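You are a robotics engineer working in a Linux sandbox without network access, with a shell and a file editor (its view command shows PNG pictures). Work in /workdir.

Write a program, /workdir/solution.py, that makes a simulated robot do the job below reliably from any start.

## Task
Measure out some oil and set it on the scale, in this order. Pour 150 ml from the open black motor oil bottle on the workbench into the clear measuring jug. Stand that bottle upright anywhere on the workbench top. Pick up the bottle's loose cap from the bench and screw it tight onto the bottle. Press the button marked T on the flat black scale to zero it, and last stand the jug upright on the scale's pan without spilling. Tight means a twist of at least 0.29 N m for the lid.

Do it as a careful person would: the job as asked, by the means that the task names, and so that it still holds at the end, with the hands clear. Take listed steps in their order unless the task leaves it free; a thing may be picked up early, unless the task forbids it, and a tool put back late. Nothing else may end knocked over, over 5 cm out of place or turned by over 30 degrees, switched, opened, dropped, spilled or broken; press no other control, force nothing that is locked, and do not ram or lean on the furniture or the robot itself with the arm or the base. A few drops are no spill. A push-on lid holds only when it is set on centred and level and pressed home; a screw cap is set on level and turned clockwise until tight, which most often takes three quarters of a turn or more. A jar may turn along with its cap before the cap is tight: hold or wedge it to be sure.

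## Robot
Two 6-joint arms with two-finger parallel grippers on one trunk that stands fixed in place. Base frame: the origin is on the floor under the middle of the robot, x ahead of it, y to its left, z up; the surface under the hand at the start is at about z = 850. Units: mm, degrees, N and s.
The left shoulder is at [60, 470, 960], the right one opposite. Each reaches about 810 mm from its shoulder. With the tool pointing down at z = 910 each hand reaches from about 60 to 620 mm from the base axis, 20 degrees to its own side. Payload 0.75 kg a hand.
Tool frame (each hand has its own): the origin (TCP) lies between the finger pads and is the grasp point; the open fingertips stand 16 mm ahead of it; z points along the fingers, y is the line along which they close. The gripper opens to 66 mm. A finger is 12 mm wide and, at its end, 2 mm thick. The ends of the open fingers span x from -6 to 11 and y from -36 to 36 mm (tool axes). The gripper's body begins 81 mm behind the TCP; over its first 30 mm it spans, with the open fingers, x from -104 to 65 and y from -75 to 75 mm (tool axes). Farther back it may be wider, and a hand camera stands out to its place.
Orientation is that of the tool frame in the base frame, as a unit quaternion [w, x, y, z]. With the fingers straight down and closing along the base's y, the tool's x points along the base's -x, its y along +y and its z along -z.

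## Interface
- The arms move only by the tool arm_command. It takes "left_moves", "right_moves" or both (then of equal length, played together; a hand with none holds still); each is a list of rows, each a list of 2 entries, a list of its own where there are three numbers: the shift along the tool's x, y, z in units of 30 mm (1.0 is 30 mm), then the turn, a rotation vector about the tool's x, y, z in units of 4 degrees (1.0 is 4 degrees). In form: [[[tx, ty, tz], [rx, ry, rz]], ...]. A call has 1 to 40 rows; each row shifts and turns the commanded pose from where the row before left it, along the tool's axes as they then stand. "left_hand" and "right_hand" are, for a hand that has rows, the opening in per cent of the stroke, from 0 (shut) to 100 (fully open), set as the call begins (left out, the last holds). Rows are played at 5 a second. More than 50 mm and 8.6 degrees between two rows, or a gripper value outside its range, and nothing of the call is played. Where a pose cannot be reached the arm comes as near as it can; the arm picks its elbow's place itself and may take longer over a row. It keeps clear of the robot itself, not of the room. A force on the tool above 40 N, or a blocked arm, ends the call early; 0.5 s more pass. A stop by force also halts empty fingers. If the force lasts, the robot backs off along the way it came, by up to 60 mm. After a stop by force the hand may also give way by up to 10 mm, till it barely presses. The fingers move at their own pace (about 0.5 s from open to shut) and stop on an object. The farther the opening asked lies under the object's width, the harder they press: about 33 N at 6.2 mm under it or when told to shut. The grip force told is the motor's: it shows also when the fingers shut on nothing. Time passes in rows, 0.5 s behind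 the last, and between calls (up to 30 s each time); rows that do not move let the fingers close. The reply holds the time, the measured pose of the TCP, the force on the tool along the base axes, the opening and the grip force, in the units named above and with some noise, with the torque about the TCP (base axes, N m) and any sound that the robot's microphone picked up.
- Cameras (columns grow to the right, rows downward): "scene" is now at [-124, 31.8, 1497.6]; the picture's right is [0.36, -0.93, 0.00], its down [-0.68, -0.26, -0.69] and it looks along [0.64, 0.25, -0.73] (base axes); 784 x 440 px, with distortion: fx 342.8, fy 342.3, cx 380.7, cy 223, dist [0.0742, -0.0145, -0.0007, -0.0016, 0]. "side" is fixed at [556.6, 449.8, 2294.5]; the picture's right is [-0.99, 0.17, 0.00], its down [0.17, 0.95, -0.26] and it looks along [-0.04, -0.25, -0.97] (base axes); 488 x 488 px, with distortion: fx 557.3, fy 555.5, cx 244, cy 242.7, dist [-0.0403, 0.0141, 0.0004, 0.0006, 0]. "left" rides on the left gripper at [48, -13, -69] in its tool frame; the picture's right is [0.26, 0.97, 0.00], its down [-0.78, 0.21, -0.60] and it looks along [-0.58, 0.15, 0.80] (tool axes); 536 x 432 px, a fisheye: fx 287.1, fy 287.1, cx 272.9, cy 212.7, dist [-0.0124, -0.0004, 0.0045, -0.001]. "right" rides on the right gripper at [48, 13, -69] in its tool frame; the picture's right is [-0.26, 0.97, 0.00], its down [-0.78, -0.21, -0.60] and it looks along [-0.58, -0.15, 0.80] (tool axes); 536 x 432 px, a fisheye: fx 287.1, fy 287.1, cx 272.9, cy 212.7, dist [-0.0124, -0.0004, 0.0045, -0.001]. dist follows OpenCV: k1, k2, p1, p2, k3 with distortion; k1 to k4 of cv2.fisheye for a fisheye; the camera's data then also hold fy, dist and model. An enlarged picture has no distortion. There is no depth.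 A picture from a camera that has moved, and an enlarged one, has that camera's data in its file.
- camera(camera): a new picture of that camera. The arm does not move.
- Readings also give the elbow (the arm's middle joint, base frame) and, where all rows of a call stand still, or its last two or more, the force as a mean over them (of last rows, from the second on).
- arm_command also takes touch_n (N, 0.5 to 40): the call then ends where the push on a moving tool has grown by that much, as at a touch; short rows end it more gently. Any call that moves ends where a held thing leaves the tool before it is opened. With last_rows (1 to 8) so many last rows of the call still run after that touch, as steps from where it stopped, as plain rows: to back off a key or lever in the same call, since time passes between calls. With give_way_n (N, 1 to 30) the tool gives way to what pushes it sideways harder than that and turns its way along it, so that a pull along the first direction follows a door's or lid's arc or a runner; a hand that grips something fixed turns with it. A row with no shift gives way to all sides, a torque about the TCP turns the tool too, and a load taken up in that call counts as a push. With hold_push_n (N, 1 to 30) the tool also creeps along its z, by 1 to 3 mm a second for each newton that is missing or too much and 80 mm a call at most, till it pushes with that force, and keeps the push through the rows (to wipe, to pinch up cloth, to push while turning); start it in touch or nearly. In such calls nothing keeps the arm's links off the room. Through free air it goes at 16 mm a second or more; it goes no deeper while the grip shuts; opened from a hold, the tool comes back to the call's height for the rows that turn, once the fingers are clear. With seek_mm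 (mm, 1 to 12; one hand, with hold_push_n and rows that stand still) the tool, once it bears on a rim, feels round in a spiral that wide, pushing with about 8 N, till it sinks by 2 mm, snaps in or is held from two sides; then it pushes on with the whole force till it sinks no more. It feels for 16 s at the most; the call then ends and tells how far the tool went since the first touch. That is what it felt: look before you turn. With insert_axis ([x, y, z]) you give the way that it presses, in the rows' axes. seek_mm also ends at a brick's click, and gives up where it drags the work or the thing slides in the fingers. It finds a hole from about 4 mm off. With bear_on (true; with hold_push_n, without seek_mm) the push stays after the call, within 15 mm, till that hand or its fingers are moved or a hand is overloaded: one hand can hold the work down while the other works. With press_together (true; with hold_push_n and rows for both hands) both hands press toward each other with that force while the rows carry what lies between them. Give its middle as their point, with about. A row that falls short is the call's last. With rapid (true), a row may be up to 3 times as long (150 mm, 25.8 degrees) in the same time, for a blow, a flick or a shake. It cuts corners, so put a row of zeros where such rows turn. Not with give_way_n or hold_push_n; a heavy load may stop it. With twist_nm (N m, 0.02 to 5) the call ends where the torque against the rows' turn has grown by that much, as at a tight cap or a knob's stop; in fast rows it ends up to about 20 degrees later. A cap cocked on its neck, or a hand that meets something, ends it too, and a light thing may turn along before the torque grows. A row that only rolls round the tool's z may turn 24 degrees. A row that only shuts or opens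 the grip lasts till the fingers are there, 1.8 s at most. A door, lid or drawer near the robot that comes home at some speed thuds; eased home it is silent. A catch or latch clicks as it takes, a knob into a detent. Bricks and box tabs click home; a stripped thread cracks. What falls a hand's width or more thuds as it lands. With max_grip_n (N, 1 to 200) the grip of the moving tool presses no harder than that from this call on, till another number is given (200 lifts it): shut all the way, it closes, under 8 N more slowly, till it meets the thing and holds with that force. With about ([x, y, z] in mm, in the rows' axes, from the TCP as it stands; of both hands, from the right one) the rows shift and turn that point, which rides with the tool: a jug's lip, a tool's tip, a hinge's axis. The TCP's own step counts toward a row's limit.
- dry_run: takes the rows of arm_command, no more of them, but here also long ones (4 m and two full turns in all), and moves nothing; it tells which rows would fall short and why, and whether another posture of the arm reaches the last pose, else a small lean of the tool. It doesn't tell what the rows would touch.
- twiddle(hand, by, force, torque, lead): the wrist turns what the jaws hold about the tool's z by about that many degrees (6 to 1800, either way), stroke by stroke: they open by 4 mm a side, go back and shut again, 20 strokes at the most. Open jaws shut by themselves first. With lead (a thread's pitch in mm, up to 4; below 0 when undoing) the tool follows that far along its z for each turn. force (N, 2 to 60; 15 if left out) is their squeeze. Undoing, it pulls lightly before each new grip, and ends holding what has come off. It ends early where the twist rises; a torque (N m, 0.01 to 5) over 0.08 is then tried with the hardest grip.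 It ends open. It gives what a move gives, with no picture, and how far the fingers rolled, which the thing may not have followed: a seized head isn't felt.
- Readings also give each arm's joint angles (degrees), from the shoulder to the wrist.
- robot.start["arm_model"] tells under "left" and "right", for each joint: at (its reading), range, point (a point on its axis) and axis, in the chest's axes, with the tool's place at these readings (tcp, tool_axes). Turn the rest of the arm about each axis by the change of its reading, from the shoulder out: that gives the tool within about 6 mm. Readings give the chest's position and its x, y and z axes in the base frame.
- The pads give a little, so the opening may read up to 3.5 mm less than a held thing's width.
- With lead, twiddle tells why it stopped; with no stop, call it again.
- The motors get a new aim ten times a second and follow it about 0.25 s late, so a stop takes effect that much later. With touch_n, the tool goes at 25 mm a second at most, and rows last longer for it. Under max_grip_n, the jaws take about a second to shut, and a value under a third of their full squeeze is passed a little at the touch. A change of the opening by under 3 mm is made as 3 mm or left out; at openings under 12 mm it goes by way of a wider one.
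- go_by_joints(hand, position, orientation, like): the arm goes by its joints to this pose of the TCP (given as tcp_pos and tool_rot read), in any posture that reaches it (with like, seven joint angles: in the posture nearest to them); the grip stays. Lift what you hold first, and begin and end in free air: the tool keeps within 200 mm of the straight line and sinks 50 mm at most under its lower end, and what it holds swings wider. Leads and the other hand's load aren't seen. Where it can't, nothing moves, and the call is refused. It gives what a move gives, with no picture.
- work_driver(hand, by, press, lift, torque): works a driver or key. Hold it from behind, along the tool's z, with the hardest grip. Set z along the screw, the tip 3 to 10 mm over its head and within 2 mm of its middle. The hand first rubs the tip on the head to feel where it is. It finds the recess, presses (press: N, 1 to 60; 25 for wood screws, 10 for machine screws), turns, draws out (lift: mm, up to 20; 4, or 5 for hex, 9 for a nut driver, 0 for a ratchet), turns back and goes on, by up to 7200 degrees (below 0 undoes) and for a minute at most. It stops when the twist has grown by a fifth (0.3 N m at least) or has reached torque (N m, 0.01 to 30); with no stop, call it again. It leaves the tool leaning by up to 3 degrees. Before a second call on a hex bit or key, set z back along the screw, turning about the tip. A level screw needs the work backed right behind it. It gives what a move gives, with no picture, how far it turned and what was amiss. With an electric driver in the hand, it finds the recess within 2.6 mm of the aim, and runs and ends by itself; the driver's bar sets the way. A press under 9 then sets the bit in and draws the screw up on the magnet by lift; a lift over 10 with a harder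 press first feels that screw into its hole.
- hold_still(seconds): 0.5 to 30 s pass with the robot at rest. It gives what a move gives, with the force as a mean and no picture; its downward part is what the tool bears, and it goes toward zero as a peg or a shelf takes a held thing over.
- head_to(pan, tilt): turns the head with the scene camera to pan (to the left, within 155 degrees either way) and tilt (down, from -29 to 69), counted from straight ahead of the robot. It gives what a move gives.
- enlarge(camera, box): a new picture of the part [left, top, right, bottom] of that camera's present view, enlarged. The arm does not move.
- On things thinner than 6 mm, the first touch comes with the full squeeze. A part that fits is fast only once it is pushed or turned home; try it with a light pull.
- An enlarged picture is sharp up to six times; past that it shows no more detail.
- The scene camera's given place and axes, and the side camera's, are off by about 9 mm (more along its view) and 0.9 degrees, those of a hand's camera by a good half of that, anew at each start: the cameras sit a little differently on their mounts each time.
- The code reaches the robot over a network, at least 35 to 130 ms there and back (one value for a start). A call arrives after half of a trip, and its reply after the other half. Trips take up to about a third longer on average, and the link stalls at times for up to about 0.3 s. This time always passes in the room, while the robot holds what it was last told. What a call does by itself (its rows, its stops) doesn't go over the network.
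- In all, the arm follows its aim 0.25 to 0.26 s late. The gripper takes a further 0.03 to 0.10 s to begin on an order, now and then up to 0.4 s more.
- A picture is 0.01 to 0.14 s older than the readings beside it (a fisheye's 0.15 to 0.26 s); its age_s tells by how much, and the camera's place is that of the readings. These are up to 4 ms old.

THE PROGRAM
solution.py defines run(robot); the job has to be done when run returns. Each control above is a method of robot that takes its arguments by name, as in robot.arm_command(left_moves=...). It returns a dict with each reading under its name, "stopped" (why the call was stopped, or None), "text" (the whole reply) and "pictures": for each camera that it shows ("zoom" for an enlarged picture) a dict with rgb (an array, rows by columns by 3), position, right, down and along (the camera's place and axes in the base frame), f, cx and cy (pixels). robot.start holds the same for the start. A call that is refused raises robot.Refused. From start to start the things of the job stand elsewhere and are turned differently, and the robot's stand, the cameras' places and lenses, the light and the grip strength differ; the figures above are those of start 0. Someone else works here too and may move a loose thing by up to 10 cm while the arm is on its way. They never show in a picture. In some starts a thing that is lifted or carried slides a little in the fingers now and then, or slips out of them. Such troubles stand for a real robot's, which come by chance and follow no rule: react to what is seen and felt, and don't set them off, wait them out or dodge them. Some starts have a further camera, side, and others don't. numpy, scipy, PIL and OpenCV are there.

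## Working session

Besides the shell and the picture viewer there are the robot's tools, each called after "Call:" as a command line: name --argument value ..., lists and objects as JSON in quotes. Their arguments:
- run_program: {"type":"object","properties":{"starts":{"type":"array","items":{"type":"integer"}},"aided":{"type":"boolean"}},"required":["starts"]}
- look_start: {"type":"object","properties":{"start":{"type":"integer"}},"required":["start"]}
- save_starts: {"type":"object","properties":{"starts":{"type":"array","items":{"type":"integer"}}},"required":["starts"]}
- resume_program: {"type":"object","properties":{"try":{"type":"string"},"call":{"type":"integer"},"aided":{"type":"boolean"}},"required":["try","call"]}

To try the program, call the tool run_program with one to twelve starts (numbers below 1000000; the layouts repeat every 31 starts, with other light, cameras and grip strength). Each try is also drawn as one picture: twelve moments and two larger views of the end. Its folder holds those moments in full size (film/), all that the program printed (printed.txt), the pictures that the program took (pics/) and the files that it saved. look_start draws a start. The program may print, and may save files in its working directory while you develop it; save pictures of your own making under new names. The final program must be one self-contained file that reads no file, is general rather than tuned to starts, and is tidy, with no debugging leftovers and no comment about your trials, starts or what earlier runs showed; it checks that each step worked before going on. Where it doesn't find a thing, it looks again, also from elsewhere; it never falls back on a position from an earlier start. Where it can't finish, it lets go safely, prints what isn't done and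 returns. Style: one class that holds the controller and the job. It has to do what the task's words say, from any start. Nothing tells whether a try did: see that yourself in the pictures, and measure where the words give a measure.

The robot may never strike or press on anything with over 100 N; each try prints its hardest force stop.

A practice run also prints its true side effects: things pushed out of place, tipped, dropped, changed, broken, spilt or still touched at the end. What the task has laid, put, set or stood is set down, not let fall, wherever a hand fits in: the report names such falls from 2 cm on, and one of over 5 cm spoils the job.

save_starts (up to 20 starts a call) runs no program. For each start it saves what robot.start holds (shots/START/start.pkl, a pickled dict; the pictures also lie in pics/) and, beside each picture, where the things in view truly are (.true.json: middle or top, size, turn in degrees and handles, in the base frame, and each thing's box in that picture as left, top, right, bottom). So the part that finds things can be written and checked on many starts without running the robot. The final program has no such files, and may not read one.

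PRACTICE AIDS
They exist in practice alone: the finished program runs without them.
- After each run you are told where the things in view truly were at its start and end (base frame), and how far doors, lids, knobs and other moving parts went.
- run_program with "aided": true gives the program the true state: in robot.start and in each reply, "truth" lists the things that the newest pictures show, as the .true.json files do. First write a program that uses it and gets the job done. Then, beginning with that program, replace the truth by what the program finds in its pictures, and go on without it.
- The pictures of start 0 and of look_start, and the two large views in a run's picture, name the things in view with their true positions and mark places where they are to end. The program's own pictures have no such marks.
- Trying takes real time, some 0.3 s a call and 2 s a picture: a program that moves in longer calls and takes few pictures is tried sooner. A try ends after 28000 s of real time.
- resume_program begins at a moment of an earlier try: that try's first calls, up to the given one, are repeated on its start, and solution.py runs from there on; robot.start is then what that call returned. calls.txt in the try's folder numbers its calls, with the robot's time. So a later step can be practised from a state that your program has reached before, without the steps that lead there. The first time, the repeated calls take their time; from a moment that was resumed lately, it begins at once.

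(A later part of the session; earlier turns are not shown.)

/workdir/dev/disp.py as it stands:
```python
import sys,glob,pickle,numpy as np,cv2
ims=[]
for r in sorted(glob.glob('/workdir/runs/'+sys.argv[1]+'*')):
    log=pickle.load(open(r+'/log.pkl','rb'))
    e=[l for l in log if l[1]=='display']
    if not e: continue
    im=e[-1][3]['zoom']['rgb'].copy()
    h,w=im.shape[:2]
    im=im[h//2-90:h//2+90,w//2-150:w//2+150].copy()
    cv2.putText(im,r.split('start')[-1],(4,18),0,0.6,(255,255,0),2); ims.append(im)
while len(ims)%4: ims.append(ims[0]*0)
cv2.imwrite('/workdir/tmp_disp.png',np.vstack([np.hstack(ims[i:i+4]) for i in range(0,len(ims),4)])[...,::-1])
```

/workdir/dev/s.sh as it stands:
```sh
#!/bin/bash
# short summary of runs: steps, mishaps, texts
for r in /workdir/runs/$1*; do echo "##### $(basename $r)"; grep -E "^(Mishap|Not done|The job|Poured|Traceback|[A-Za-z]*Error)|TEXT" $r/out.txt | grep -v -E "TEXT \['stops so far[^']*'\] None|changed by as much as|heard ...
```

Call:
run_program --starts '[157,158,159,166,170,171,175,177,179,180,181,182]' --aided true

```text
start 157: the program ran to its end; ended at 484 s after 398 calls; force stops 0; side effects: none; picture: runs/035_start157/film.png
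truly, at the start (base frame, mm): motor oil bottle middle [444.0, 449.0, 961.0], turned -121.0 degrees; measuring jug middle [386.0, 110.0, 922.0], turned 81.0 degrees; parts scale tare button middle [314.0, -145.0, 869.0], slid to -0.0 (shut 0.0, open 2.0); parts scale pan top [418.0, -90.0, 868.0], turned -90.0 degrees; lid middle [350.0, 270.0, 861.0], turned -90.0 degrees; plastic tag middle [581.0, -319.0, 851.0], turned -90.0 degrees; terminal clamp bolt middle [631.0, -438.0, 861.0], turned to -0.0 degrees (shut 0.0, open 720.0); battery terminal clamp middle [632.0, -458.0, 859.0], turned -98.0 degrees; red box flap middle [627.0, -440.0, 851.0], turned -90.0 degrees
truly, at the end (base frame, mm): motor oil bottle middle [342.0, 233.0, 961.0], turned -140.0 degrees; measuring jug middle [428.0, -75.0, 940.0], turned 64.0 degrees; workbench top top [780.0, -220.0, 850.0], turned -90.0 degrees; parts scale tare button middle [314.0, -145.0, 869.0], slid to -0.0 (shut 0.0, open 2.0); parts scale pan top [418.0, -90.0, 868.0], turned -90.0 degrees; vice jaw middle [270.0, 660.0, 920.0], slid to 0.0 (shut 0.0, open 80.0); vice screw bar middle [195.0, 660.0, 896.0], turned to 0.0 degrees (shut 0.0, open 200.0); lid middle [342.0, 233.0, 1066.0], turned -22.0 degrees
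truly, parts that move: parts scale tare button slides from 0 (shut) to 2 (open) mm: -0 at the start, -0 to 1.4 on the way, -0 at the end; terminal clamp bolt turns from 0 (shut) to 720 (open) degrees: -0 at the start, -0 to -0 on the way, -0 at the end; vice jaw slides from 0 (shut) to 80 (open) mm: 0 at the start, 0 to 0 on the way, 0 at the end; vice screw bar turns from 0 (shut) to 200 (open) degrees: 0 at the start, 0 to 0 on the way, 0 at the end; purple battery pack release button slides from 0 (shut) to 3 (open) mm: -0 at the start, -0 to -0 on the way, -0 at the end; black card end turns from 0 (shut) to 150 (open) degrees: 0 at the start, 0 to 0 on the way, 0 at the end; black card end turns from 0 (shut) to 150 (open) degrees: 0 at the start, 0 to 0 on the way, 0 at the end; black card end turns from 0 (shut) to 150 (open) degrees: 0 at the start, 0 to 0 on the way, 0 at the end

start 158: the program ran to its end; ended at 509 s after 413 calls; force stops 0; side effects: none; picture: runs/035_start158/film.png
truly, at the start (base frame, mm): motor oil bottle middle [447.0, 528.0, 961.0], turned -9.0 degrees; measuring jug middle [385.0, 191.0, 922.0], turned -153.0 degrees; parts scale tare button middle [264.0, -95.0, 869.0], slid to -0.0 (shut 0.0, open 2.0); parts scale pan top [368.0, -40.0, 868.0], turned -90.0 degrees; lid middle [300.0, 320.0, 861.0], turned -90.0 degrees; spare purple pack release button middle [553.0, -652.0, 892.0], slid to -0.0 (shut 0.0, open 3.0); battery terminal clamp middle [582.0, -408.0, 859.0], turned -98.0 degrees; terminal clamp bolt middle [581.0, -388.0, 861.0], turned to -0.0 degrees (shut 0.0, open 720.0); red box flap middle [577.0, -390.0, 851.0], turned -90.0 degrees; round cream release button middle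 [624.0, -386.0, 900.0], slid to -0.0 (shut 0.0, open 4.0); plastic tag middle [531.0, -269.0, 851.0], turned -90.0 degrees
truly, at the end (base frame, mm): motor oil bottle middle [286.0, 186.0, 961.0], turned 41.0 degrees; measuring jug middle [371.0, -31.0, 940.0], turned 142.0 degrees; workbench top top [730.0, -170.0, 850.0], turned -90.0 degrees; parts scale tare button middle [264.0, -95.0, 869.0], slid to -0.0 (shut 0.0, open 2.0); parts scale pan top [368.0, -40.0, 868.0], turned -90.0 degrees; vice jaw middle [220.0, 710.0, 920.0], slid to 0.0 (shut 0.0, open 80.0); vice screw bar middle [145.0, 710.0, 896.0], turned to 0.0 degrees (shut 0.0, open 200.0); spare purple pack release button middle [553.0, -652.0, 892.0], slid to -0.0 (shut 0.0, open 3.0); spare cover bolt middle [530.0, 590.0, 863.0], turned -90.0 degrees
truly, parts that move: parts scale tare button slides from 0 (shut) to 2 (open) mm: -0 at the start, -0 to 2 on the way, -0 at the end; spare purple pack release button slides from 0 (shut) to 3 (open) mm: -0 at the start, -0 to -0 on the way, -0 at the end; terminal clamp bolt turns from 0 (shut) to 720 (open) degrees: -0 at the start, -0 to -0 on the way, -0 at the end; round cream release button slides from 0 (shut) to 4 (open) mm: -0 at the start, -0 to -0 on the way, -0 at the end; vice jaw slides from 0 (shut) to 80 (open) mm: 0 at the start, 0 to 0 on the way, 0 at the end; vice screw bar turns from 0 (shut) to 200 (open) degrees: 0 at the start, 0 to 0 on the way, 0 at the end; purple battery pack release button slides from 0 (shut) to 3 (open) mm: -0 at the start, -0 to -0 on the way, -0 at the end; black card end turns from 0 (shut) to 150 (open) degrees: 0 at the start, 0 to 0 on the way, 0 at the end

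start 159: the program ran to its end; ended at 585 s after 441 calls; force stops 0; side effects: none; picture: runs/035_start159/film.png
truly, at the start (base frame, mm): motor oil bottle middle [389.0, 433.0, 961.0], turned 93.0 degrees; measuring jug middle [463.0, 177.0, 922.0], turned -76.0 degrees; workbench top top [780.0, -220.0, 850.0], turned -90.0 degrees; parts scale tare button middle [314.0, -145.0, 869.0], slid to -0.0 (shut 0.0, open 2.0); parts scale pan top [418.0, -90.0, 868.0], turned -90.0 degrees; lid middle [350.0, 270.0, 861.0], turned -90.0 degrees; plastic tag middle [581.0, -319.0, 851.0], turned -90.0 degrees; terminal clamp bolt middle [631.0, -438.0, 861.0], turned to -0.0 degrees (shut 0.0, open 720.0); battery terminal clamp middle [632.0, -458.0, 859.0], turned -98.0 degrees; red box flap middle [627.0, -440.0, 851.0], turned -90.0 degrees
truly, at the end (base frame, mm): motor oil bottle middle [325.0, 100.0, 961.0], turned -99.0 degrees; measuring jug middle [430.0, -102.0, 940.0], turned -42.0 degrees; workbench top top [780.0, -220.0, 850.0], turned -90.0 degrees; parts scale tare button middle [314.0, -145.0, 869.0], slid to -0.0 (shut 0.0, open 2.0); parts scale pan top [418.0, -90.0, 868.0], turned -90.0 degrees; vice jaw middle [270.0, 660.0, 920.0], slid to 0.0 (shut 0.0, open 80.0); vice screw bar middle [195.0, 660.0, 896.0], turned to 0.0 degrees (shut 0.0, open 200.0)
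truly, parts that move: parts scale tare button slides from 0 (shut) to 2 (open) mm: -0 at the start, -0 to 1.9 on the way, -0 at the end; terminal clamp bolt turns from 0 (shut) to 720 (open) degrees: -0 at the start, -0 to -0 on the way, -0 at the end; vice jaw slides from 0 (shut) to 80 (open) mm: 0 at the start, 0 to 0 on the way, 0 at the end; vice screw bar turns from 0 (shut) to 200 (open) degrees: 0 at the start, 0 to 0 on the way, 0 at the end; black card end turns from 0 (shut) to 150 (open) degrees: 0 at the start, 0 to 0 on the way, 0 at the end; purple battery pack release button slides from 0 (shut) to 3 (open) mm: -0 at the start, -0 to -0 on the way, -0 at the end; black card end turns from 0 (shut) to 150 (open) degrees: 0 at the start, 0 to 0 on the way, 0 at the end; black card end turns from 0 (shut) to 150 (open) degrees: 0 at the start, 0 to 0 on the way, 0 at the end

start 166: the program ran to its end; ended at 515 s after 422 calls; force stops 0; side effects: none; picture: runs/035_start166/film.png
truly, at the start (base frame, mm): motor oil bottle middle [400.0, 443.0, 961.0], turned 82.0 degrees; measuring jug middle [346.0, 121.0, 922.0], turned -12.0 degrees; workbench top top [780.0, -220.0, 850.0], turned -90.0 degrees; parts scale tare button middle [314.0, -145.0, 869.0], slid to -0.0 (shut 0.0, open 2.0); parts scale pan top [418.0, -90.0, 868.0], turned -90.0 degrees; lid middle [350.0, 270.0, 861.0], turned -90.0 degrees; plastic tag middle [581.0, -319.0, 851.0], turned -90.0 degrees; terminal clamp bolt middle [631.0, -438.0, 861.0], turned to -0.0 degrees (shut 0.0, open 720.0); battery terminal clamp middle [632.0, -458.0, 859.0], turned -98.0 degrees; red box flap middle [627.0, -440.0, 851.0], turned -90.0 degrees
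truly, at the end (base frame, mm): motor oil bottle middle [337.0, 129.0, 961.0], turned -130.0 degrees; measuring jug middle [432.0, -79.0, 940.0], turned 25.0 degrees; workbench top top [780.0, -220.0, 850.0], turned -90.0 degrees; parts scale tare button middle [314.0, -145.0, 869.0], slid to -0.0 (shut 0.0, open 2.0); parts scale pan top [418.0, -90.0, 868.0], turned -90.0 degrees; vice jaw middle [270.0, 660.0, 920.0], slid to 0.0 (shut 0.0, open 80.0); vice screw bar middle [195.0, 660.0, 896.0], turned to 0.0 degrees (shut 0.0, open 200.0)
truly, parts that move: parts scale tare button slides from 0 (shut) to 2 (open) mm: -0 at the start, -0 to 2 on the way, -0 at the end; terminal clamp bolt turns from 0 (shut) to 720 (open) degrees: -0 at the start, -0 to -0 on the way, -0 at the end; vice jaw slides from 0 (shut) to 80 (open) mm: 0 at the start, 0 to 0 on the way, 0 at the end; vice screw bar turns from 0 (shut) to 200 (open) degrees: 0 at the start, 0 to 0 on the way, 0 at the end; black card end turns from 0 (shut) to 150 (open) degrees: 0 at the start, 0 to 0 on the way, 0 at the end; purple battery pack release button slides from 0 (shut) to 3 (open) mm: -0 at the start, -0 to -0 on the way, -0 at the end; black card end turns from 0 (shut) to 150 (open) degrees: 0 at the start, 0 to 0 on the way, 0 at the end; black card end turns from 0 (shut) to 150 (open) degrees: 0 at the start, 0 to 0 on the way, 0 at the end

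start 170: the program ran to its end; ended at 548 s after 486 calls; force stops 0; side effects: none; picture: runs/035_start170/film.png
truly, at the start (base frame, mm): motor oil bottle middle [438.0, 382.0, 961.0], turned -97.0 degrees; measuring jug middle [393.0, 148.0, 922.0], turned -23.0 degrees; parts scale tare button middle [314.0, -145.0, 869.0], slid to -0.0 (shut 0.0, open 2.0); parts scale pan top [418.0, -90.0, 868.0], turned -90.0 degrees; lid middle [350.0, 270.0, 861.0], turned -90.0 degrees; plastic tag middle [581.0, -319.0, 851.0], turned -90.0 degrees; terminal clamp bolt middle [631.0, -438.0, 861.0], turned to -0.0 degrees (shut 0.0, open 720.0); battery terminal clamp middle [632.0, -458.0, 859.0], turned -98.0 degrees
truly, at the end (base frame, mm): motor oil bottle middle [340.0, 170.0, 961.0], turned 51.0 degrees; measuring jug middle [464.0, 74.0, 922.0], turned -23.0 degrees; workbench top top [780.0, -220.0, 850.0], turned -90.0 degrees; parts scale tare button middle [314.0, -145.0, 869.0], slid to -0.0 (shut 0.0, open 2.0); parts scale pan top [418.0, -90.0, 868.0], turned -90.0 degrees; vice jaw middle [270.0, 660.0, 920.0], slid to 0.0 (shut 0.0, open 80.0); vice screw bar middle [195.0, 660.0, 896.0], turned to 0.0 degrees (shut 0.0, open 200.0)
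truly, parts that move: parts scale tare button slides from 0 (shut) to 2 (open) mm: -0 at the start, -0 to -0 on the way, -0 at the end; terminal clamp bolt turns from 0 (shut) to 720 (open) degrees: -0 at the start, -0 to -0 on the way, -0 at the end; vice jaw slides from 0 (shut) to 80 (open) mm: 0 at the start, 0 to 0 on the way, 0 at the end; vice screw bar turns from 0 (shut) to 200 (open) degrees: 0 at the start, 0 to 0 on the way, 0 at the end; black card end turns from 0 (shut) to 150 (open) degrees: 0 at the start, 0 to 0 on the way, 0 at the end; purple battery pack release button slides from 0 (shut) to 3 (open) mm: -0 at the start, -0 to -0 on the way, -0 at the end; black card end turns from 0 (shut) to 150 (open) degrees: 0 at the start, 0 to 0 on the way, 0 at the end; black card end turns from 0 (shut) to 150 (open) degrees: 0 at the start, 0 to 0 on the way, 0 at the end

start 171: the program ran to its end; ended at 249 s after 208 calls; force stops 0; side effects: none; picture: runs/035_start171/film.png
truly, at the start (base frame, mm): motor oil bottle middle [410.0, 492.0, 961.0], turned -141.0 degrees; measuring jug middle [322.0, 157.0, 922.0], turned 155.0 degrees; parts scale tare button middle [264.0, -95.0, 869.0], slid to -0.0 (shut 0.0, open 2.0); parts scale pan top [368.0, -40.0, 868.0], turned -90.0 degrees; lid middle [300.0, 320.0, 861.0], turned -90.0 degrees; spare purple pack release button middle [553.0, -652.0, 892.0], slid to -0.0 (shut 0.0, open 3.0); battery terminal clamp middle [582.0, -408.0, 859.0], turned -98.0 degrees; terminal clamp bolt middle [581.0, -388.0, 861.0], turned to -0.0 degrees (shut 0.0, open 720.0); red box flap middle [577.0, -390.0, 851.0], turned -90.0 degrees; round cream release button middle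 [624.0, -386.0, 900.0], slid to -0.0 (shut 0.0, open 4.0); plastic tag middle [531.0, -269.0, 851.0], turned -90.0 degrees
truly, at the end (base frame, mm): motor oil bottle middle [410.0, 492.0, 961.0], turned -141.0 degrees; measuring jug middle [322.0, 157.0, 922.0], turned 155.0 degrees; workbench top top [730.0, -170.0, 850.0], turned -90.0 degrees; parts scale tare button middle [264.0, -95.0, 869.0], slid to -0.0 (shut 0.0, open 2.0); parts scale pan top [368.0, -40.0, 868.0], turned -90.0 degrees; vice jaw middle [220.0, 710.0, 920.0], slid to 0.0 (shut 0.0, open 80.0); vice screw bar middle [145.0, 710.0, 896.0], turned to 0.0 degrees (shut 0.0, open 200.0); spare purple pack release button middle [553.0, -652.0, 892.0], slid to -0.0 (shut 0.0, open 3.0); spare cover bolt middle [530.0, 590.0, 863.0], turned -90.0 degrees; lid middle [300.0, 320.0, 861.0], turned -90.0 degrees
truly, parts that move: parts scale tare button slides from 0 (shut) to 2 (open) mm: -0 at the start, -0 to -0 on the way, -0 at the end; spare purple pack release button slides from 0 (shut) to 3 (open) mm: -0 at the start, -0 to -0 on the way, -0 at the end; terminal clamp bolt turns from 0 (shut) to 720 (open) degrees: -0 at the start, -0 to -0 on the way, -0 at the end; round cream release button slides from 0 (shut) to 4 (open) mm: -0 at the start, -0 to -0 on the way, -0 at the end; vice jaw slides from 0 (shut) to 80 (open) mm: 0 at the start, 0 to 0 on the way, 0 at the end; vice screw bar turns from 0 (shut) to 200 (open) degrees: 0 at the start, 0 to 0 on the way, 0 at the end; purple battery pack release button slides from 0 (shut) to 3 (open) mm: -0 at the start, -0 to -0 on the way, -0 at the end; black card end turns from 0 (shut) to 150 (open) degrees: 0 at the start, 0 to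 0 on the way, 0 at the end

start 175: the program ran to its end; ended at 495 s after 417 calls; force stops 0; side effects: none; picture: runs/035_start175/film.png
truly, at the start (base frame, mm): motor oil bottle middle [425.0, 255.0, 961.0], turned 127.0 degrees; measuring jug middle [439.0, -72.0, 922.0], turned -6.0 degrees; parts scale tare button middle [414.0, -345.0, 869.0], slid to -0.0 (shut 0.0, open 2.0); parts scale pan top [518.0, -290.0, 868.0], turned -90.0 degrees; vice jaw middle [370.0, 460.0, 920.0], slid to 0.0 (shut 0.0, open 80.0); vice screw bar middle [295.0, 460.0, 896.0], turned to 0.0 degrees (shut 0.0, open 200.0); parts scale middle [500.0, -290.0, 859.0], turned -90.0 degrees
truly, at the end (base frame, mm): motor oil bottle middle [435.0, 205.0, 961.0], turned -133.0 degrees; measuring jug middle [529.0, -294.0, 940.0], turned -31.0 degrees; parts scale tare button middle [414.0, -345.0, 869.0], slid to -0.0 (shut 0.0, open 2.0); parts scale pan top [518.0, -290.0, 868.0], turned -90.0 degrees; vice jaw middle [370.0, 460.0, 920.0], slid to 0.0 (shut 0.0, open 80.0); vice screw bar middle [295.0, 460.0, 896.0], turned to 0.0 degrees (shut 0.0, open 200.0)
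truly, parts that move: parts scale tare button slides from 0 (shut) to 2 (open) mm: -0 at the start, -0 to 2 on the way, -0 at the end; vice jaw slides from 0 (shut) to 80 (open) mm: 0 at the start, 0 to 0 on the way, 0 at the end; vice screw bar turns from 0 (shut) to 200 (open) degrees: 0 at the start, 0 to 0 on the way, 0 at the end; black card end turns from 0 (shut) to 150 (open) degrees: 0 at the start, 0 to 0 on the way, 0 at the end; purple battery pack release button slides from 0 (shut) to 3 (open) mm: -0 at the start, -0 to -0 on the way, -0 at the end; terminal clamp bolt turns from 0 (shut) to 720 (open) degrees: -0 at the start, -0 to -0 on the way, -0 at the end; round cream release button slides from 0 (shut) to 4 (open) mm: -0 at the start, -0 to -0 on the way, -0 at the end; black card end turns from 0 (shut) to 150 (open) degrees: 0 at the start, 0 to 0 on the way, 0 at the end

start 177: the program ran to its end; ended at 681 s after 550 calls; force stops 9, the hardest at 40 N; side effects: none; picture: runs/035_start177/film.png
truly, at the start (base frame, mm): motor oil bottle middle [485.0, 337.0, 961.0], turned -137.0 degrees; measuring jug middle [333.0, 105.0, 922.0], turned 0.0 degrees; parts scale tare button middle [314.0, -145.0, 869.0], slid to -0.0 (shut 0.0, open 2.0); parts scale pan top [418.0, -90.0, 868.0], turned -90.0 degrees; lid middle [350.0, 270.0, 861.0], turned -90.0 degrees; plastic tag middle [581.0, -319.0, 851.0], turned -90.0 degrees; terminal clamp bolt middle [631.0, -438.0, 861.0], turned to -0.0 degrees (shut 0.0, open 720.0); battery terminal clamp middle [632.0, -458.0, 859.0], turned -98.0 degrees; red box flap middle [627.0, -440.0, 851.0], turned -90.0 degrees
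truly, at the end (base frame, mm): motor oil bottle middle [348.0, 135.0, 961.0], turned 65.0 degrees; measuring jug middle [481.0, 120.0, 922.0], turned 27.0 degrees; workbench top top [780.0, -220.0, 850.0], turned -90.0 degrees; parts scale tare button middle [314.0, -145.0, 869.0], slid to -0.0 (shut 0.0, open 2.0); parts scale pan top [418.0, -90.0, 868.0], turned -90.0 degrees; vice jaw middle [270.0, 660.0, 920.0], slid to 0.0 (shut 0.0, open 80.0); vice screw bar middle [195.0, 660.0, 896.0], turned to 0.0 degrees (shut 0.0, open 200.0)
truly, parts that move: parts scale tare button slides from 0 (shut) to 2 (open) mm: -0 at the start, -0 to 1.7 on the way, -0 at the end; terminal clamp bolt turns from 0 (shut) to 720 (open) degrees: -0 at the start, -0 to -0 on the way, -0 at the end; vice jaw slides from 0 (shut) to 80 (open) mm: 0 at the start, 0 to 0 on the way, 0 at the end; vice screw bar turns from 0 (shut) to 200 (open) degrees: 0 at the start, 0 to 0 on the way, 0 at the end; black card end turns from 0 (shut) to 150 (open) degrees: 0 at the start, 0 to 0 on the way, 0 at the end; purple battery pack release button slides from 0 (shut) to 3 (open) mm: -0 at the start, -0 to -0 on the way, -0 at the end; black card end turns from 0 (shut) to 150 (open) degrees: 0 at the start, 0 to 0 on the way, 0 at the end; black card end turns from 0 (shut) to 150 (open) degrees: 0 at the start, 0 to 0 on the way, 0 at the end

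start 179: the program ran to its end; ended at 560 s after 446 calls; force stops 0; side effects: none; picture: runs/035_start179/film.png
truly, at the start (base frame, mm): motor oil bottle middle [454.0, 451.0, 961.0], turned -70.0 degrees; measuring jug middle [338.0, 67.0, 922.0], turned -142.0 degrees; workbench top top [780.0, -270.0, 850.0], turned -90.0 degrees; parts scale tare button middle [314.0, -195.0, 869.0], slid to -0.0 (shut 0.0, open 2.0); parts scale pan top [418.0, -140.0, 868.0], turned -90.0 degrees; lid middle [350.0, 220.0, 861.0], turned -90.0 degrees; plastic tag middle [581.0, -369.0, 851.0], turned -90.0 degrees; vice jaw middle [270.0, 610.0, 920.0], slid to 0.0 (shut 0.0, open 80.0); terminal clamp bolt middle [631.0, -488.0, 861.0], turned to -0.0 degrees (shut 0.0, open 720.0); battery terminal clamp middle [632.0, -508.0, 859.0], turned -98.0 degrees; red box flap middle [627.0, -490.0, 851.0], turned -90.0 degrees
truly, at the end (base frame, mm): motor oil bottle middle [340.0, 140.0, 961.0], turned 53.0 degrees; measuring jug middle [406.0, -145.0, 940.0], turned -149.0 degrees; workbench top top [780.0, -270.0, 850.0], turned -90.0 degrees; parts scale tare button middle [314.0, -195.0, 869.0], slid to -0.0 (shut 0.0, open 2.0); parts scale pan top [418.0, -140.0, 868.0], turned -90.0 degrees; vice jaw middle [270.0, 610.0, 920.0], slid to 0.0 (shut 0.0, open 80.0); vice screw bar middle [195.0, 610.0, 896.0], turned to 0.0 degrees (shut 0.0, open 200.0)
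truly, parts that move: parts scale tare button slides from 0 (shut) to 2 (open) mm: -0 at the start, -0 to 1 on the way, -0 at the end; vice jaw slides from 0 (shut) to 80 (open) mm: 0 at the start, 0 to 0 on the way, 0 at the end; terminal clamp bolt turns from 0 (shut) to 720 (open) degrees: -0 at the start, -0 to -0 on the way, -0 at the end; vice screw bar turns from 0 (shut) to 200 (open) degrees: 0 at the start, 0 to 0 on the way, 0 at the end; purple battery pack release button slides from 0 (shut) to 3 (open) mm: -0 at the start, -0 to -0 on the way, -0 at the end; black card end turns from 0 (shut) to 150 (open) degrees: 0 at the start, 0 to 0 on the way, 0 at the end; round cream release button slides from 0 (shut) to 4 (open) mm: -0 at the start, -0 to -0 on the way, -0 at the end; black card end turns from 0 (shut) to 150 (open) degrees: 0 at the start, 0 to 0 on the way, 0 at the end

start 180: the program ran to its end; ended at 595 s after 480 calls; force stops 1, the hardest at 40 N; side effects: none; picture: runs/035_start180/film.png
truly, at the start (base frame, mm): motor oil bottle middle [441.0, 539.0, 961.0], turned -35.0 degrees; measuring jug middle [313.0, 206.0, 922.0], turned 169.0 degrees; workbench top top [730.0, -170.0, 850.0], turned -90.0 degrees; parts scale tare button middle [264.0, -95.0, 869.0], slid to -0.0 (shut 0.0, open 2.0); parts scale pan top [368.0, -40.0, 868.0], turned -90.0 degrees; lid middle [300.0, 320.0, 861.0], turned -90.0 degrees; spare purple pack release button middle [553.0, -652.0, 892.0], slid to -0.0 (shut 0.0, open 3.0); battery terminal clamp middle [582.0, -408.0, 859.0], turned -98.0 degrees; terminal clamp bolt middle [581.0, -388.0, 861.0], turned to -0.0 degrees (shut 0.0, open 720.0); red box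 flap middle [577.0, -390.0, 851.0], turned -90.0 degrees; round cream release button middle [624.0, -386.0, 900.0], slid to -0.0 (shut 0.0, open 4.0); plastic tag middle [531.0, -269.0, 851.0], turned -90.0 degrees
truly, at the end (base frame, mm): motor oil bottle middle [315.0, 143.0, 961.0], turned -114.0 degrees; measuring jug middle [355.0, -34.0, 940.0], turned 159.0 degrees; workbench top top [730.0, -170.0, 850.0], turned -90.0 degrees; parts scale tare button middle [264.0, -95.0, 869.0], slid to -0.0 (shut 0.0, open 2.0); parts scale pan top [368.0, -40.0, 868.0], turned -90.0 degrees; vice jaw middle [220.0, 710.0, 920.0], slid to 0.0 (shut 0.0, open 80.0); vice screw bar middle [145.0, 710.0, 896.0], turned to 0.0 degrees (shut 0.0, open 200.0); spare purple pack release button middle [553.0, -652.0, 892.0], slid to -0.0 (shut 0.0, open 3.0); spare cover bolt middle [530.0, 590.0, 863.0], turned -90.0 degrees
truly, parts that move: parts scale tare button slides from 0 (shut) to 2 (open) mm: -0 at the start, -0 to 2 on the way, -0 at the end; spare purple pack release button slides from 0 (shut) to 3 (open) mm: -0 at the start, -0 to -0 on the way, -0 at the end; terminal clamp bolt turns from 0 (shut) to 720 (open) degrees: -0 at the start, -0 to -0 on the way, -0 at the end; round cream release button slides from 0 (shut) to 4 (open) mm: -0 at the start, -0 to -0 on the way, -0 at the end; vice jaw slides from 0 (shut) to 80 (open) mm: 0 at the start, 0 to 0 on the way, 0 at the end; vice screw bar turns from 0 (shut) to 200 (open) degrees: 0 at the start, 0 to 0 on the way, 0 at the end; purple battery pack release button slides from 0 (shut) to 3 (open) mm: -0 at the start, -0 to -0 on the way, -0 at the end; black card end turns from 0 (shut) to 150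 (open) degrees: 0 at the start, 0 to 0 on the way, 0 at the end

start 181: the program ran to its end; ended at 514 s after 404 calls; force stops 0; side effects: none; picture: runs/035_start181/film.png
truly, at the start (base frame, mm): motor oil bottle middle [461.0, 410.0, 961.0], turned -52.0 degrees; measuring jug middle [457.0, 62.0, 922.0], turned -105.0 degrees; workbench top top [780.0, -270.0, 850.0], turned -90.0 degrees; parts scale tare button middle [314.0, -195.0, 869.0], slid to -0.0 (shut 0.0, open 2.0); parts scale pan top [418.0, -140.0, 868.0], turned -90.0 degrees; lid middle [350.0, 220.0, 861.0], turned -90.0 degrees; plastic tag middle [581.0, -369.0, 851.0], turned -90.0 degrees; terminal clamp bolt middle [631.0, -488.0, 861.0], turned to -0.0 degrees (shut 0.0, open 720.0); battery terminal clamp middle [632.0, -508.0, 859.0], turned -98.0 degrees; red box flap middle [627.0, -490.0, 851.0], turned -90.0 degrees
truly, at the end (base frame, mm): motor oil bottle middle [337.0, 123.0, 961.0], turned 65.0 degrees; measuring jug middle [414.0, -146.0, 940.0], turned -122.0 degrees; workbench top top [780.0, -270.0, 850.0], turned -90.0 degrees; parts scale tare button middle [314.0, -195.0, 869.0], slid to -0.0 (shut 0.0, open 2.0); parts scale pan top [418.0, -140.0, 868.0], turned -90.0 degrees; vice jaw middle [270.0, 610.0, 920.0], slid to 0.0 (shut 0.0, open 80.0); vice screw bar middle [195.0, 610.0, 896.0], turned to 0.0 degrees (shut 0.0, open 200.0)
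truly, parts that move: parts scale tare button slides from 0 (shut) to 2 (open) mm: -0 at the start, -0 to 1.8 on the way, -0 at the end; terminal clamp bolt turns from 0 (shut) to 720 (open) degrees: -0 at the start, -0 to -0 on the way, -0 at the end; vice jaw slides from 0 (shut) to 80 (open) mm: 0 at the start, 0 to 0 on the way, 0 at the end; vice screw bar turns from 0 (shut) to 200 (open) degrees: 0 at the start, 0 to 0 on the way, 0 at the end; purple battery pack release button slides from 0 (shut) to 3 (open) mm: -0 at the start, -0 to -0 on the way, -0 at the end; black card end turns from 0 (shut) to 150 (open) degrees: 0 at the start, 0 to 0 on the way, 0 at the end; black card end turns from 0 (shut) to 150 (open) degrees: 0 at the start, 0 to 0 on the way, 0 at the end; black card end turns from 0 (shut) to 150 (open) degrees: 0 at the start, 0 to 0 on the way, 0 at the end

start 182: the program ran to its end; ended at 578 s after 465 calls; force stops 1, the hardest at 40 N; side effects: none; picture: runs/035_start182/film.png
truly, at the start (base frame, mm): motor oil bottle middle [468.0, 497.0, 961.0], turned 46.0 degrees; measuring jug middle [325.0, 128.0, 922.0], turned -70.0 degrees; workbench top top [780.0, -220.0, 850.0], turned -90.0 degrees; parts scale tare button middle [314.0, -145.0, 869.0], slid to -0.0 (shut 0.0, open 2.0); parts scale pan top [418.0, -90.0, 868.0], turned -90.0 degrees; lid middle [350.0, 270.0, 861.0], turned -90.0 degrees; plastic tag middle [581.0, -319.0, 851.0], turned -90.0 degrees; terminal clamp bolt middle [631.0, -438.0, 861.0], turned to -0.0 degrees (shut 0.0, open 720.0); battery terminal clamp middle [632.0, -458.0, 859.0], turned -98.0 degrees; red box flap middle [627.0, -440.0, 851.0], turned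 -90.0 degrees
truly, at the end (base frame, mm): motor oil bottle middle [336.0, 102.0, 961.0], turned -100.0 degrees; measuring jug middle [439.0, -100.0, 940.0], turned -30.0 degrees; workbench top top [780.0, -220.0, 850.0], turned -90.0 degrees; parts scale tare button middle [314.0, -145.0, 869.0], slid to -0.0 (shut 0.0, open 2.0); parts scale pan top [418.0, -90.0, 868.0], turned -90.0 degrees; vice jaw middle [270.0, 660.0, 920.0], slid to 0.0 (shut 0.0, open 80.0); vice screw bar middle [195.0, 660.0, 896.0], turned to 0.0 degrees (shut 0.0, open 200.0)
truly, parts that move: parts scale tare button slides from 0 (shut) to 2 (open) mm: -0 at the start, -0 to 1.4 on the way, -0 at the end; terminal clamp bolt turns from 0 (shut) to 720 (open) degrees: -0 at the start, -0 to -0 on the way, -0 at the end; vice jaw slides from 0 (shut) to 80 (open) mm: 0 at the start, 0 to 0 on the way, 0 at the end; vice screw bar turns from 0 (shut) to 200 (open) degrees: 0 at the start, 0 to 0 on the way, 0 at the end; black card end turns from 0 (shut) to 150 (open) degrees: 0 at the start, 0 to 0 on the way, 0 at the end; purple battery pack release button slides from 0 (shut) to 3 (open) mm: -0 at the start, -0 to -0 on the way, -0 at the end; black card end turns from 0 (shut) to 150 (open) degrees: 0 at the start, 0 to 0 on the way, 0 at the end; black card end turns from 0 (shut) to 150 (open) degrees: 0 at the start, 0 to 0 on the way, 0 at the end
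```

```bash
cd /workdir; dev/s.sh 035 130; python3 dev/disp.py 035
```

```text
##### 035_start157
Poured about 153 ml.
#323   TEXT ['stopped in row 16 (left hand): the torque grew by the amount asked; the commanded pose is now the measured one'] sto
The job is done.
##### 035_start158
Poured about 151 ml.
#339   TEXT ['stopped in row 17 (left hand): the torque grew by the amount asked; the commanded pose is now the measured one'] sto
The job is done.
##### 035_start159
Poured about 154 ml.
#368   TEXT ['stopped in row 17 (left hand): the torque grew by the amount asked; the commanded pose is now the measured one'] sto
The job is done.
##### 035_start166
Poured about 156 ml.
#350   TEXT ['stopped in row 16 (left hand): the torque grew by the amount asked; the commanded pose is now the measured one'] sto
The job is done.
##### 035_start170
Poured about 154 ml.
Mishap: the bottle is no longer where it was.
Mishap: the cap was not found.
Not done: screw the cap on, zero the scale, stand the jug on the scale.
##### 035_start171
Mishap: the bottle is no longer where it was.
Not done: pour the oil, stand the bottle, screw the cap on, zero the scale, stand the jug on the scale.
##### 035_start175
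Poured about 151 ml.
Mishap: the bottle slipped from the hand.
#279   TEXT ['stopped in row 1 (left hand): the held thing left the tool; the commanded pose is now the measured one'] stopped in 
Mishap: the load slipped from the hand.
#344   TEXT ['stopped in row 17 (left hand): the torque grew by the amount asked; the commanded pose is now the measured one'] sto
The job is done.
##### 035_start177
Poured about 156 ml.
#344   TEXT ['stopped in row 19 (left hand): the torque grew by the amount asked; the commanded pose is now the measured one'] sto
#403   TEXT ['stopped in row 5 (right hand): the force on the tool passed its limit at 40 N (the readings are from after the stop)
Mishap: the right arm was stopped on its way: stopped in row 5 (right hand): the force on the tool passed its limit at 40 N (the r
#423   TEXT ['stopped in row 4 (right hand): the force on the tool passed its limit at 40 N (the readings are from after the stop)
#451   TEXT ['stopped in row 1 (right hand): the force on the tool passed its limit at 40 N (the readings are from after the stop)
#453   TEXT ['stopped in row 5 (right hand): the force on the tool passed its limit at 40 N (the readings are from after the stop)
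Mishap: the right arm was stopped on its way: stopped in row 5 (right hand): the force on the tool passed its limit at 40 N (the r
#462   TEXT ['stopped in row 2 (right hand): the force on the tool passed its limit at 40 N (the readings are from after the stop)
#466   TEXT ['stopped in row 1 (right hand): the force on the tool passed its limit at 40 N (the readings are from after the stop)
#488   TEXT ['stopped in row 1 (right hand): the force on the tool passed its limit at 40 N (the readings are from after the stop)
#497   TEXT ['stopped in row 5 (right hand): the force on the tool passed its limit at 40 N (the readings are from after the stop)
Mishap: the right arm was stopped on its way: stopped in row 5 (right hand): the force on the tool passed its limit at 40 N (the r
#506   TEXT ['stopped in row 4 (right hand): the force on the tool passed its limit at 40 N (the readings are from after the stop)
Mishap: the jug is no longer where it was.
Not done: stand the jug on the scale.
##### 035_start179
Poured about 154 ml.
#368   TEXT ['stopped in row 15 (left hand): the torque grew by the amount asked; the commanded pose is now the measured one'] sto
The job is done.
##### 035_start180
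Poured about 151 ml.
#342   TEXT ['stopped in row 7 (right hand): the force on the tool passed its limit at 40 N (the readings are from after the stop)
#409   TEXT ['stopped in row 19 (left hand): the torque grew by the amount asked; the commanded pose is now the measured one'] sto
The job is done.
##### 035_start181
Poured about 149 ml.
#324   TEXT ['stopped in row 16 (left hand): the torque grew by the amount asked; the commanded pose is now the measured one'] sto
The job is done.
##### 035_start182
Poured about 159 ml.
#378   TEXT ['stopped in row 21 (left hand): the torque grew by the amount asked; the commanded pose is now the measured one'] sto
#449   TEXT ['stopped in row 1 (left hand): the force on the tool passed its limit at 40 N (the readings are from after the stop);
The job is done.
```

View /workdir/tmp_disp.png

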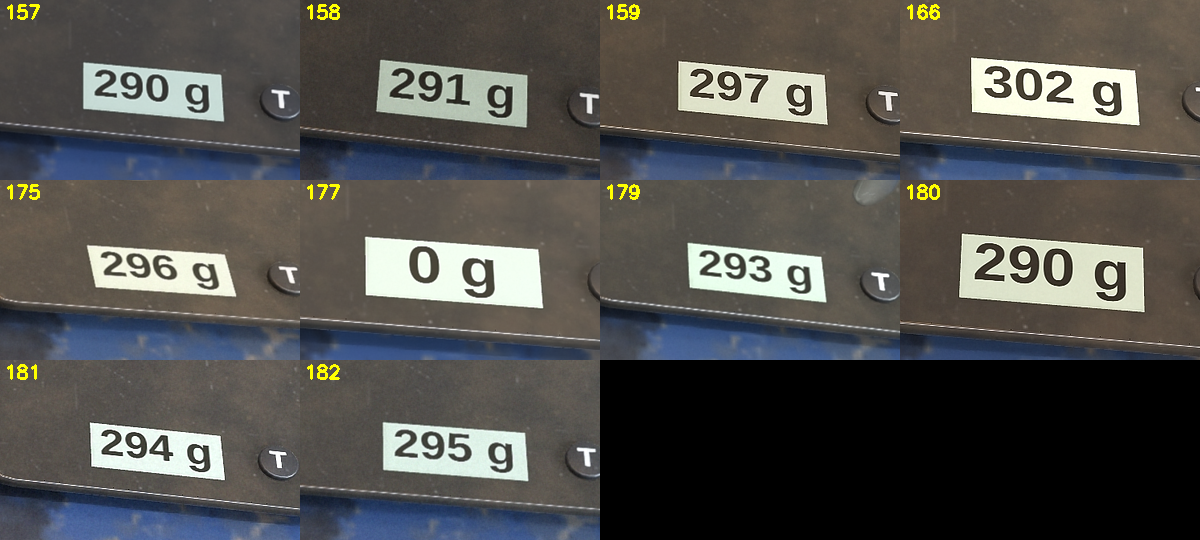

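```bash
cd /workdir; grep -n -E "refit|~ part|> find|> look|Mishap|=== |> cap_on" runs/035_start171/out.txt | sed -n '24,44p' | cut -c1-150; echo; grep -n -E "refit|~ part|> find|> look|Mishap|=== |> cap_on|> start|> ready|> hold" runs/035_start170/out.txt | awk '/STEP tighten/{f=1} f' | head -70 | cut -c1-150
```

```text
49:   ~ refit jug head fit=0.55 moved=1.2,1.0 at [290.3 695.7]
50:   ~ refit jug head fit=0.42 moved=0.7,2.0 at [432.7 623.8]
51:   ~ refit jug head fit=0.32 moved=0.7,3.1 at [519.1 491.9]
52:   > find jug [330.3 153.3 850. ] 153.6
53:   ~ refit scale head fit=1.79 moved=0.9,0.4 at [347.9 -36.5]
54:   ~ refit scale head fit=0.52 moved=0.9,0.3 at [308.5 -35.8]
55:   ~ refit scale head fit=0.36 moved=0.8,0.3 at [381.2 -47.8]
56:   ~ refit scale head fit=0.42 moved=1.0,0.3 at [ 284.6 -230.6]
57:   > find scale [347.9 -36.5 850. ] 0.4
61:   ~ refit bottle head fit=0.36 moved=4.1,1.9 at [338.2 458.4]
62:   ~ refit bottle hand fit=0.08 moved=2.2,0.1 at [336.4 458. ]
63:Mishap: the bottle is no longer where it was.
72:   ~ refit cap head fit=1.75 moved=0.1,0.0 at [295.6 321.4]
73:   > find cap [295.6 321.4 850. ] 0.0
74:   ~ refit bottle head fit=0.38 moved=3.1,2.0 at [337.3 457.7]
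75:   ~ refit bottle head fit=0.94 moved=1.2,0.5 at [403.1 492.5]
76:   ~ refit bottle head fit=0.60 moved=1.1,0.0 at [270.7 665.9]
77:   ~ refit bottle head fit=0.54 moved=2.6,0.2 at [419.6 506.2]
78:   ~ refit bottle head fit=0.31 moved=2.9,0.3 at [274.1 -14. ]
79:   ~ refit bottle head fit=0.94 moved=1.2,0.6 at [403.1 492.5]
80:   ~ refit bottle head fit=0.61 moved=1.3,0.0 at [270.5 665.7]

196:=== STEP tighten_cap t 251.7 real 975
197:   ~ refit bottle head fit=1.85 moved=0.1,0.1 at [462.5 352.1]
198:   > find bottle [462.5 352.1 850. ] -27.5
199:   ~ part [1, 1, 8] n=3 [ 462.5  352.1 1068.4] 0.03
200:   > cap_on_neck None
201:   ~ refit cap head fit=1.80 moved=0.1,0.0 at [351.2 265.9]
202:   > find cap [351.2 265.9 850. ] 0.0
203:   ~ refit bottle head fit=1.87 moved=0.1,0.1 at [462.4 352.1]
204:   > find bottle [462.4 352.1 850. ] -27.4
205:   ~ refit jug head fit=1.51 moved=0.1,0.0 at [379.2 150.1]
206:   > find jug [379.2 150.1 850. ] -23.3
207:   ~ refit scale head fit=1.69 moved=0.1,0.0 at [401.5 -92.2]
208:   > find scale [401.5 -92.2 850. ] -0.0
212:   ~ refit jug head fit=1.45 moved=0.1,0.0 at [379.1 150.1]
213:   ~ refit jug hand fit=1.23 moved=2.6,1.9 at [381.7 149.5]
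214:   > look_down_at jug [381.7 149.5 850. ] -25.3
224:   ~ part [4, 1.5, 4] n=6 [ 386.1  204.6 1001.6] 1.44
225:   ~ part [4, 1.5, 4] n=42 [ 386.1  204.6 1001.6] 1.44
228:   ~ part [4, 1.5, 4] n=6 [455.8 134.8 991.3] 1.48
232:   ~ part [4, 1.5, 4] n=6 [461.9 134.4 985.8] 1.61
244:   ~ refit jug head fit=1.54 moved=2.2,0.1 at [451.   76.2]
245:   > find jug [451.   76.2 850. ] -23.3
250:   ~ refit cap head fit=1.82 moved=0.2,0.0 at [351.1 265.9]
251:   ~ refit cap hand fit=1.42 moved=0.9,0.0 at [350.9 266.8]
252:   > look_down_at cap [350.9 266.8 850. ] 0.0
263:   ~ part [3, 3, 3] n=3 [ 442.5  366.  1102.3] 1.07
264:   ~ part [5, 5, 2] n=7 [463.2 351.9 850.6] 1.77
280:   ~ refit bottle head fit=1.53 moved=7.2,5.5 at [470.4 351.4]
281:   > find bottle [470.4 351.4 850. ] -32.9
282:   ~ part [1, 1, 8] n=3 [ 470.5  351.1 1054.8] 1.50
283:   > cap_on_neck 204.77110235494342
284:   > start_cap ('DONE', {'mot': ([470.0, 356.0, 961.0], -34.0, 0), 'mea': ([464.0, 74.0, 922.0], -23.0, 0), 'lid': ([470.0, 356.0, 1067.0], -89.0,
285:   ~ refit bottle head fit=1.47 moved=0.1,0.5 at [470.5 351.4]
286:   > find bottle [470.5 351.4 850. ] -33.4
287:   ~ refit jug head fit=1.54 moved=0.3,0.1 at [450.8  76.5]
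288:   > find jug [450.8  76.5 850. ] -23.3
289:   ~ refit scale head fit=1.70 moved=0.0,0.0 at [401.5 -92.2]
290:   > find scale [401.5 -92.2 850. ] -0.0
294:   ~ refit bottle head fit=1.50 moved=0.1,0.1 at [470.6 351.4]
295:   ~ refit bottle hand fit=1.19 moved=0.2,0.9 at [470.5 351.4]
296:   > look_down_at bottle [470.5 351.4 850. ] -32.6
304:   ~ part [4, 1.5, 4] n=6 [ 470.2  352.1 1091.8] 1.73
307:   ~ part [4, 1.5, 4] n=6 [ 345.8  174.4 1087.4] 1.83
318:   ~ refit bottle head fit=1.16 moved=3.8,0.9 at [353.  171.2]
319:   > find bottle [353.  171.2 850. ] 51.7
321:   > ready_bottle ('DONE', {'mot': ([338.0, 171.0, 961.0], 51.0, 0), 'mea': ([464.0, 74.0, 922.0], -23.0, 0), 'lid': ([338.0, 171.0, 1067.0], -4.0
325:   ~ part [5, 5, 2] n=7 [ 345.6  175.9 1056.7] 0.80
337:   > hold_bottle ('DONE', {'mot': ([338.0, 170.0, 962.0], 51.0, 0), 'mea': ([464.0, 74.0, 922.0], -23.0, 0), 'lid': ([339.0, 170.0, 1067.0], -4.0,
341:   ~ part [5, 5, 2] n=7 [ 356.6  169.4 1054.8] 0.04
342:Mishap: the bottle is no longer where it was.
353:   ~ refit bottle head fit=1.13 moved=3.0,0.3 at [355.8 170.1]
354:   > find bottle [355.8 170.1 850. ] 51.4
355:   ~ part [1, 1, 8] n=3 [ 355.6  170.8 1060.3] 0.35
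356:   > cap_on_neck None
357:   ~ refit cap head fit=0.48 moved=0.9,0.0 at [372.8 591.4]
358:   ~ refit cap head fit=0.56 moved=0.6,0.0 at [406.  671.7]
359:   ~ refit cap head fit=0.00 moved=0.0,0.0 at [581. 246.]
360:   ~ refit cap head fit=0.31 moved=0.3,0.0 at [ 320.9 -161.2]
361:   ~ refit cap head fit=0.47 moved=1.0,0.0 at [372.9 591.4]
362:   ~ refit cap head fit=0.57 moved=0.6,0.0 at [406.  671.6]
363:   ~ refit cap head fit=0.00 moved=0.0,0.0 at [581. 246.]
364:   ~ refit cap head fit=0.31 moved=0.3,0.0 at [ 320.9 -161.2]
367:   ~ refit cap hand fit=0.41 moved=0.4,0.0 at [444.3 154.1]
368:   ~ refit cap hand fit=0.39 moved=0.2,0.0 at [415.7  91.8]
369:   ~ refit cap hand fit=0.30 moved=2.3,0.0 at [486.6 165.5]
370:   ~ refit cap hand fit=0.20 moved=5.2,0.0 at [514.5 111.1]
373:   ~ refit cap hand fit=0.75 moved=0.5,0.0 at [372.8 591.8]
374:   ~ refit cap hand fit=0.25 moved=0.6,0.0 at [369.9  92.7]
375:   ~ refit cap hand fit=0.41 moved=0.7,0.0 at [520.3 145.3]
376:   ~ refit cap hand fit=0.24 moved=1.2,0.0 at [456.5 191.2]
```

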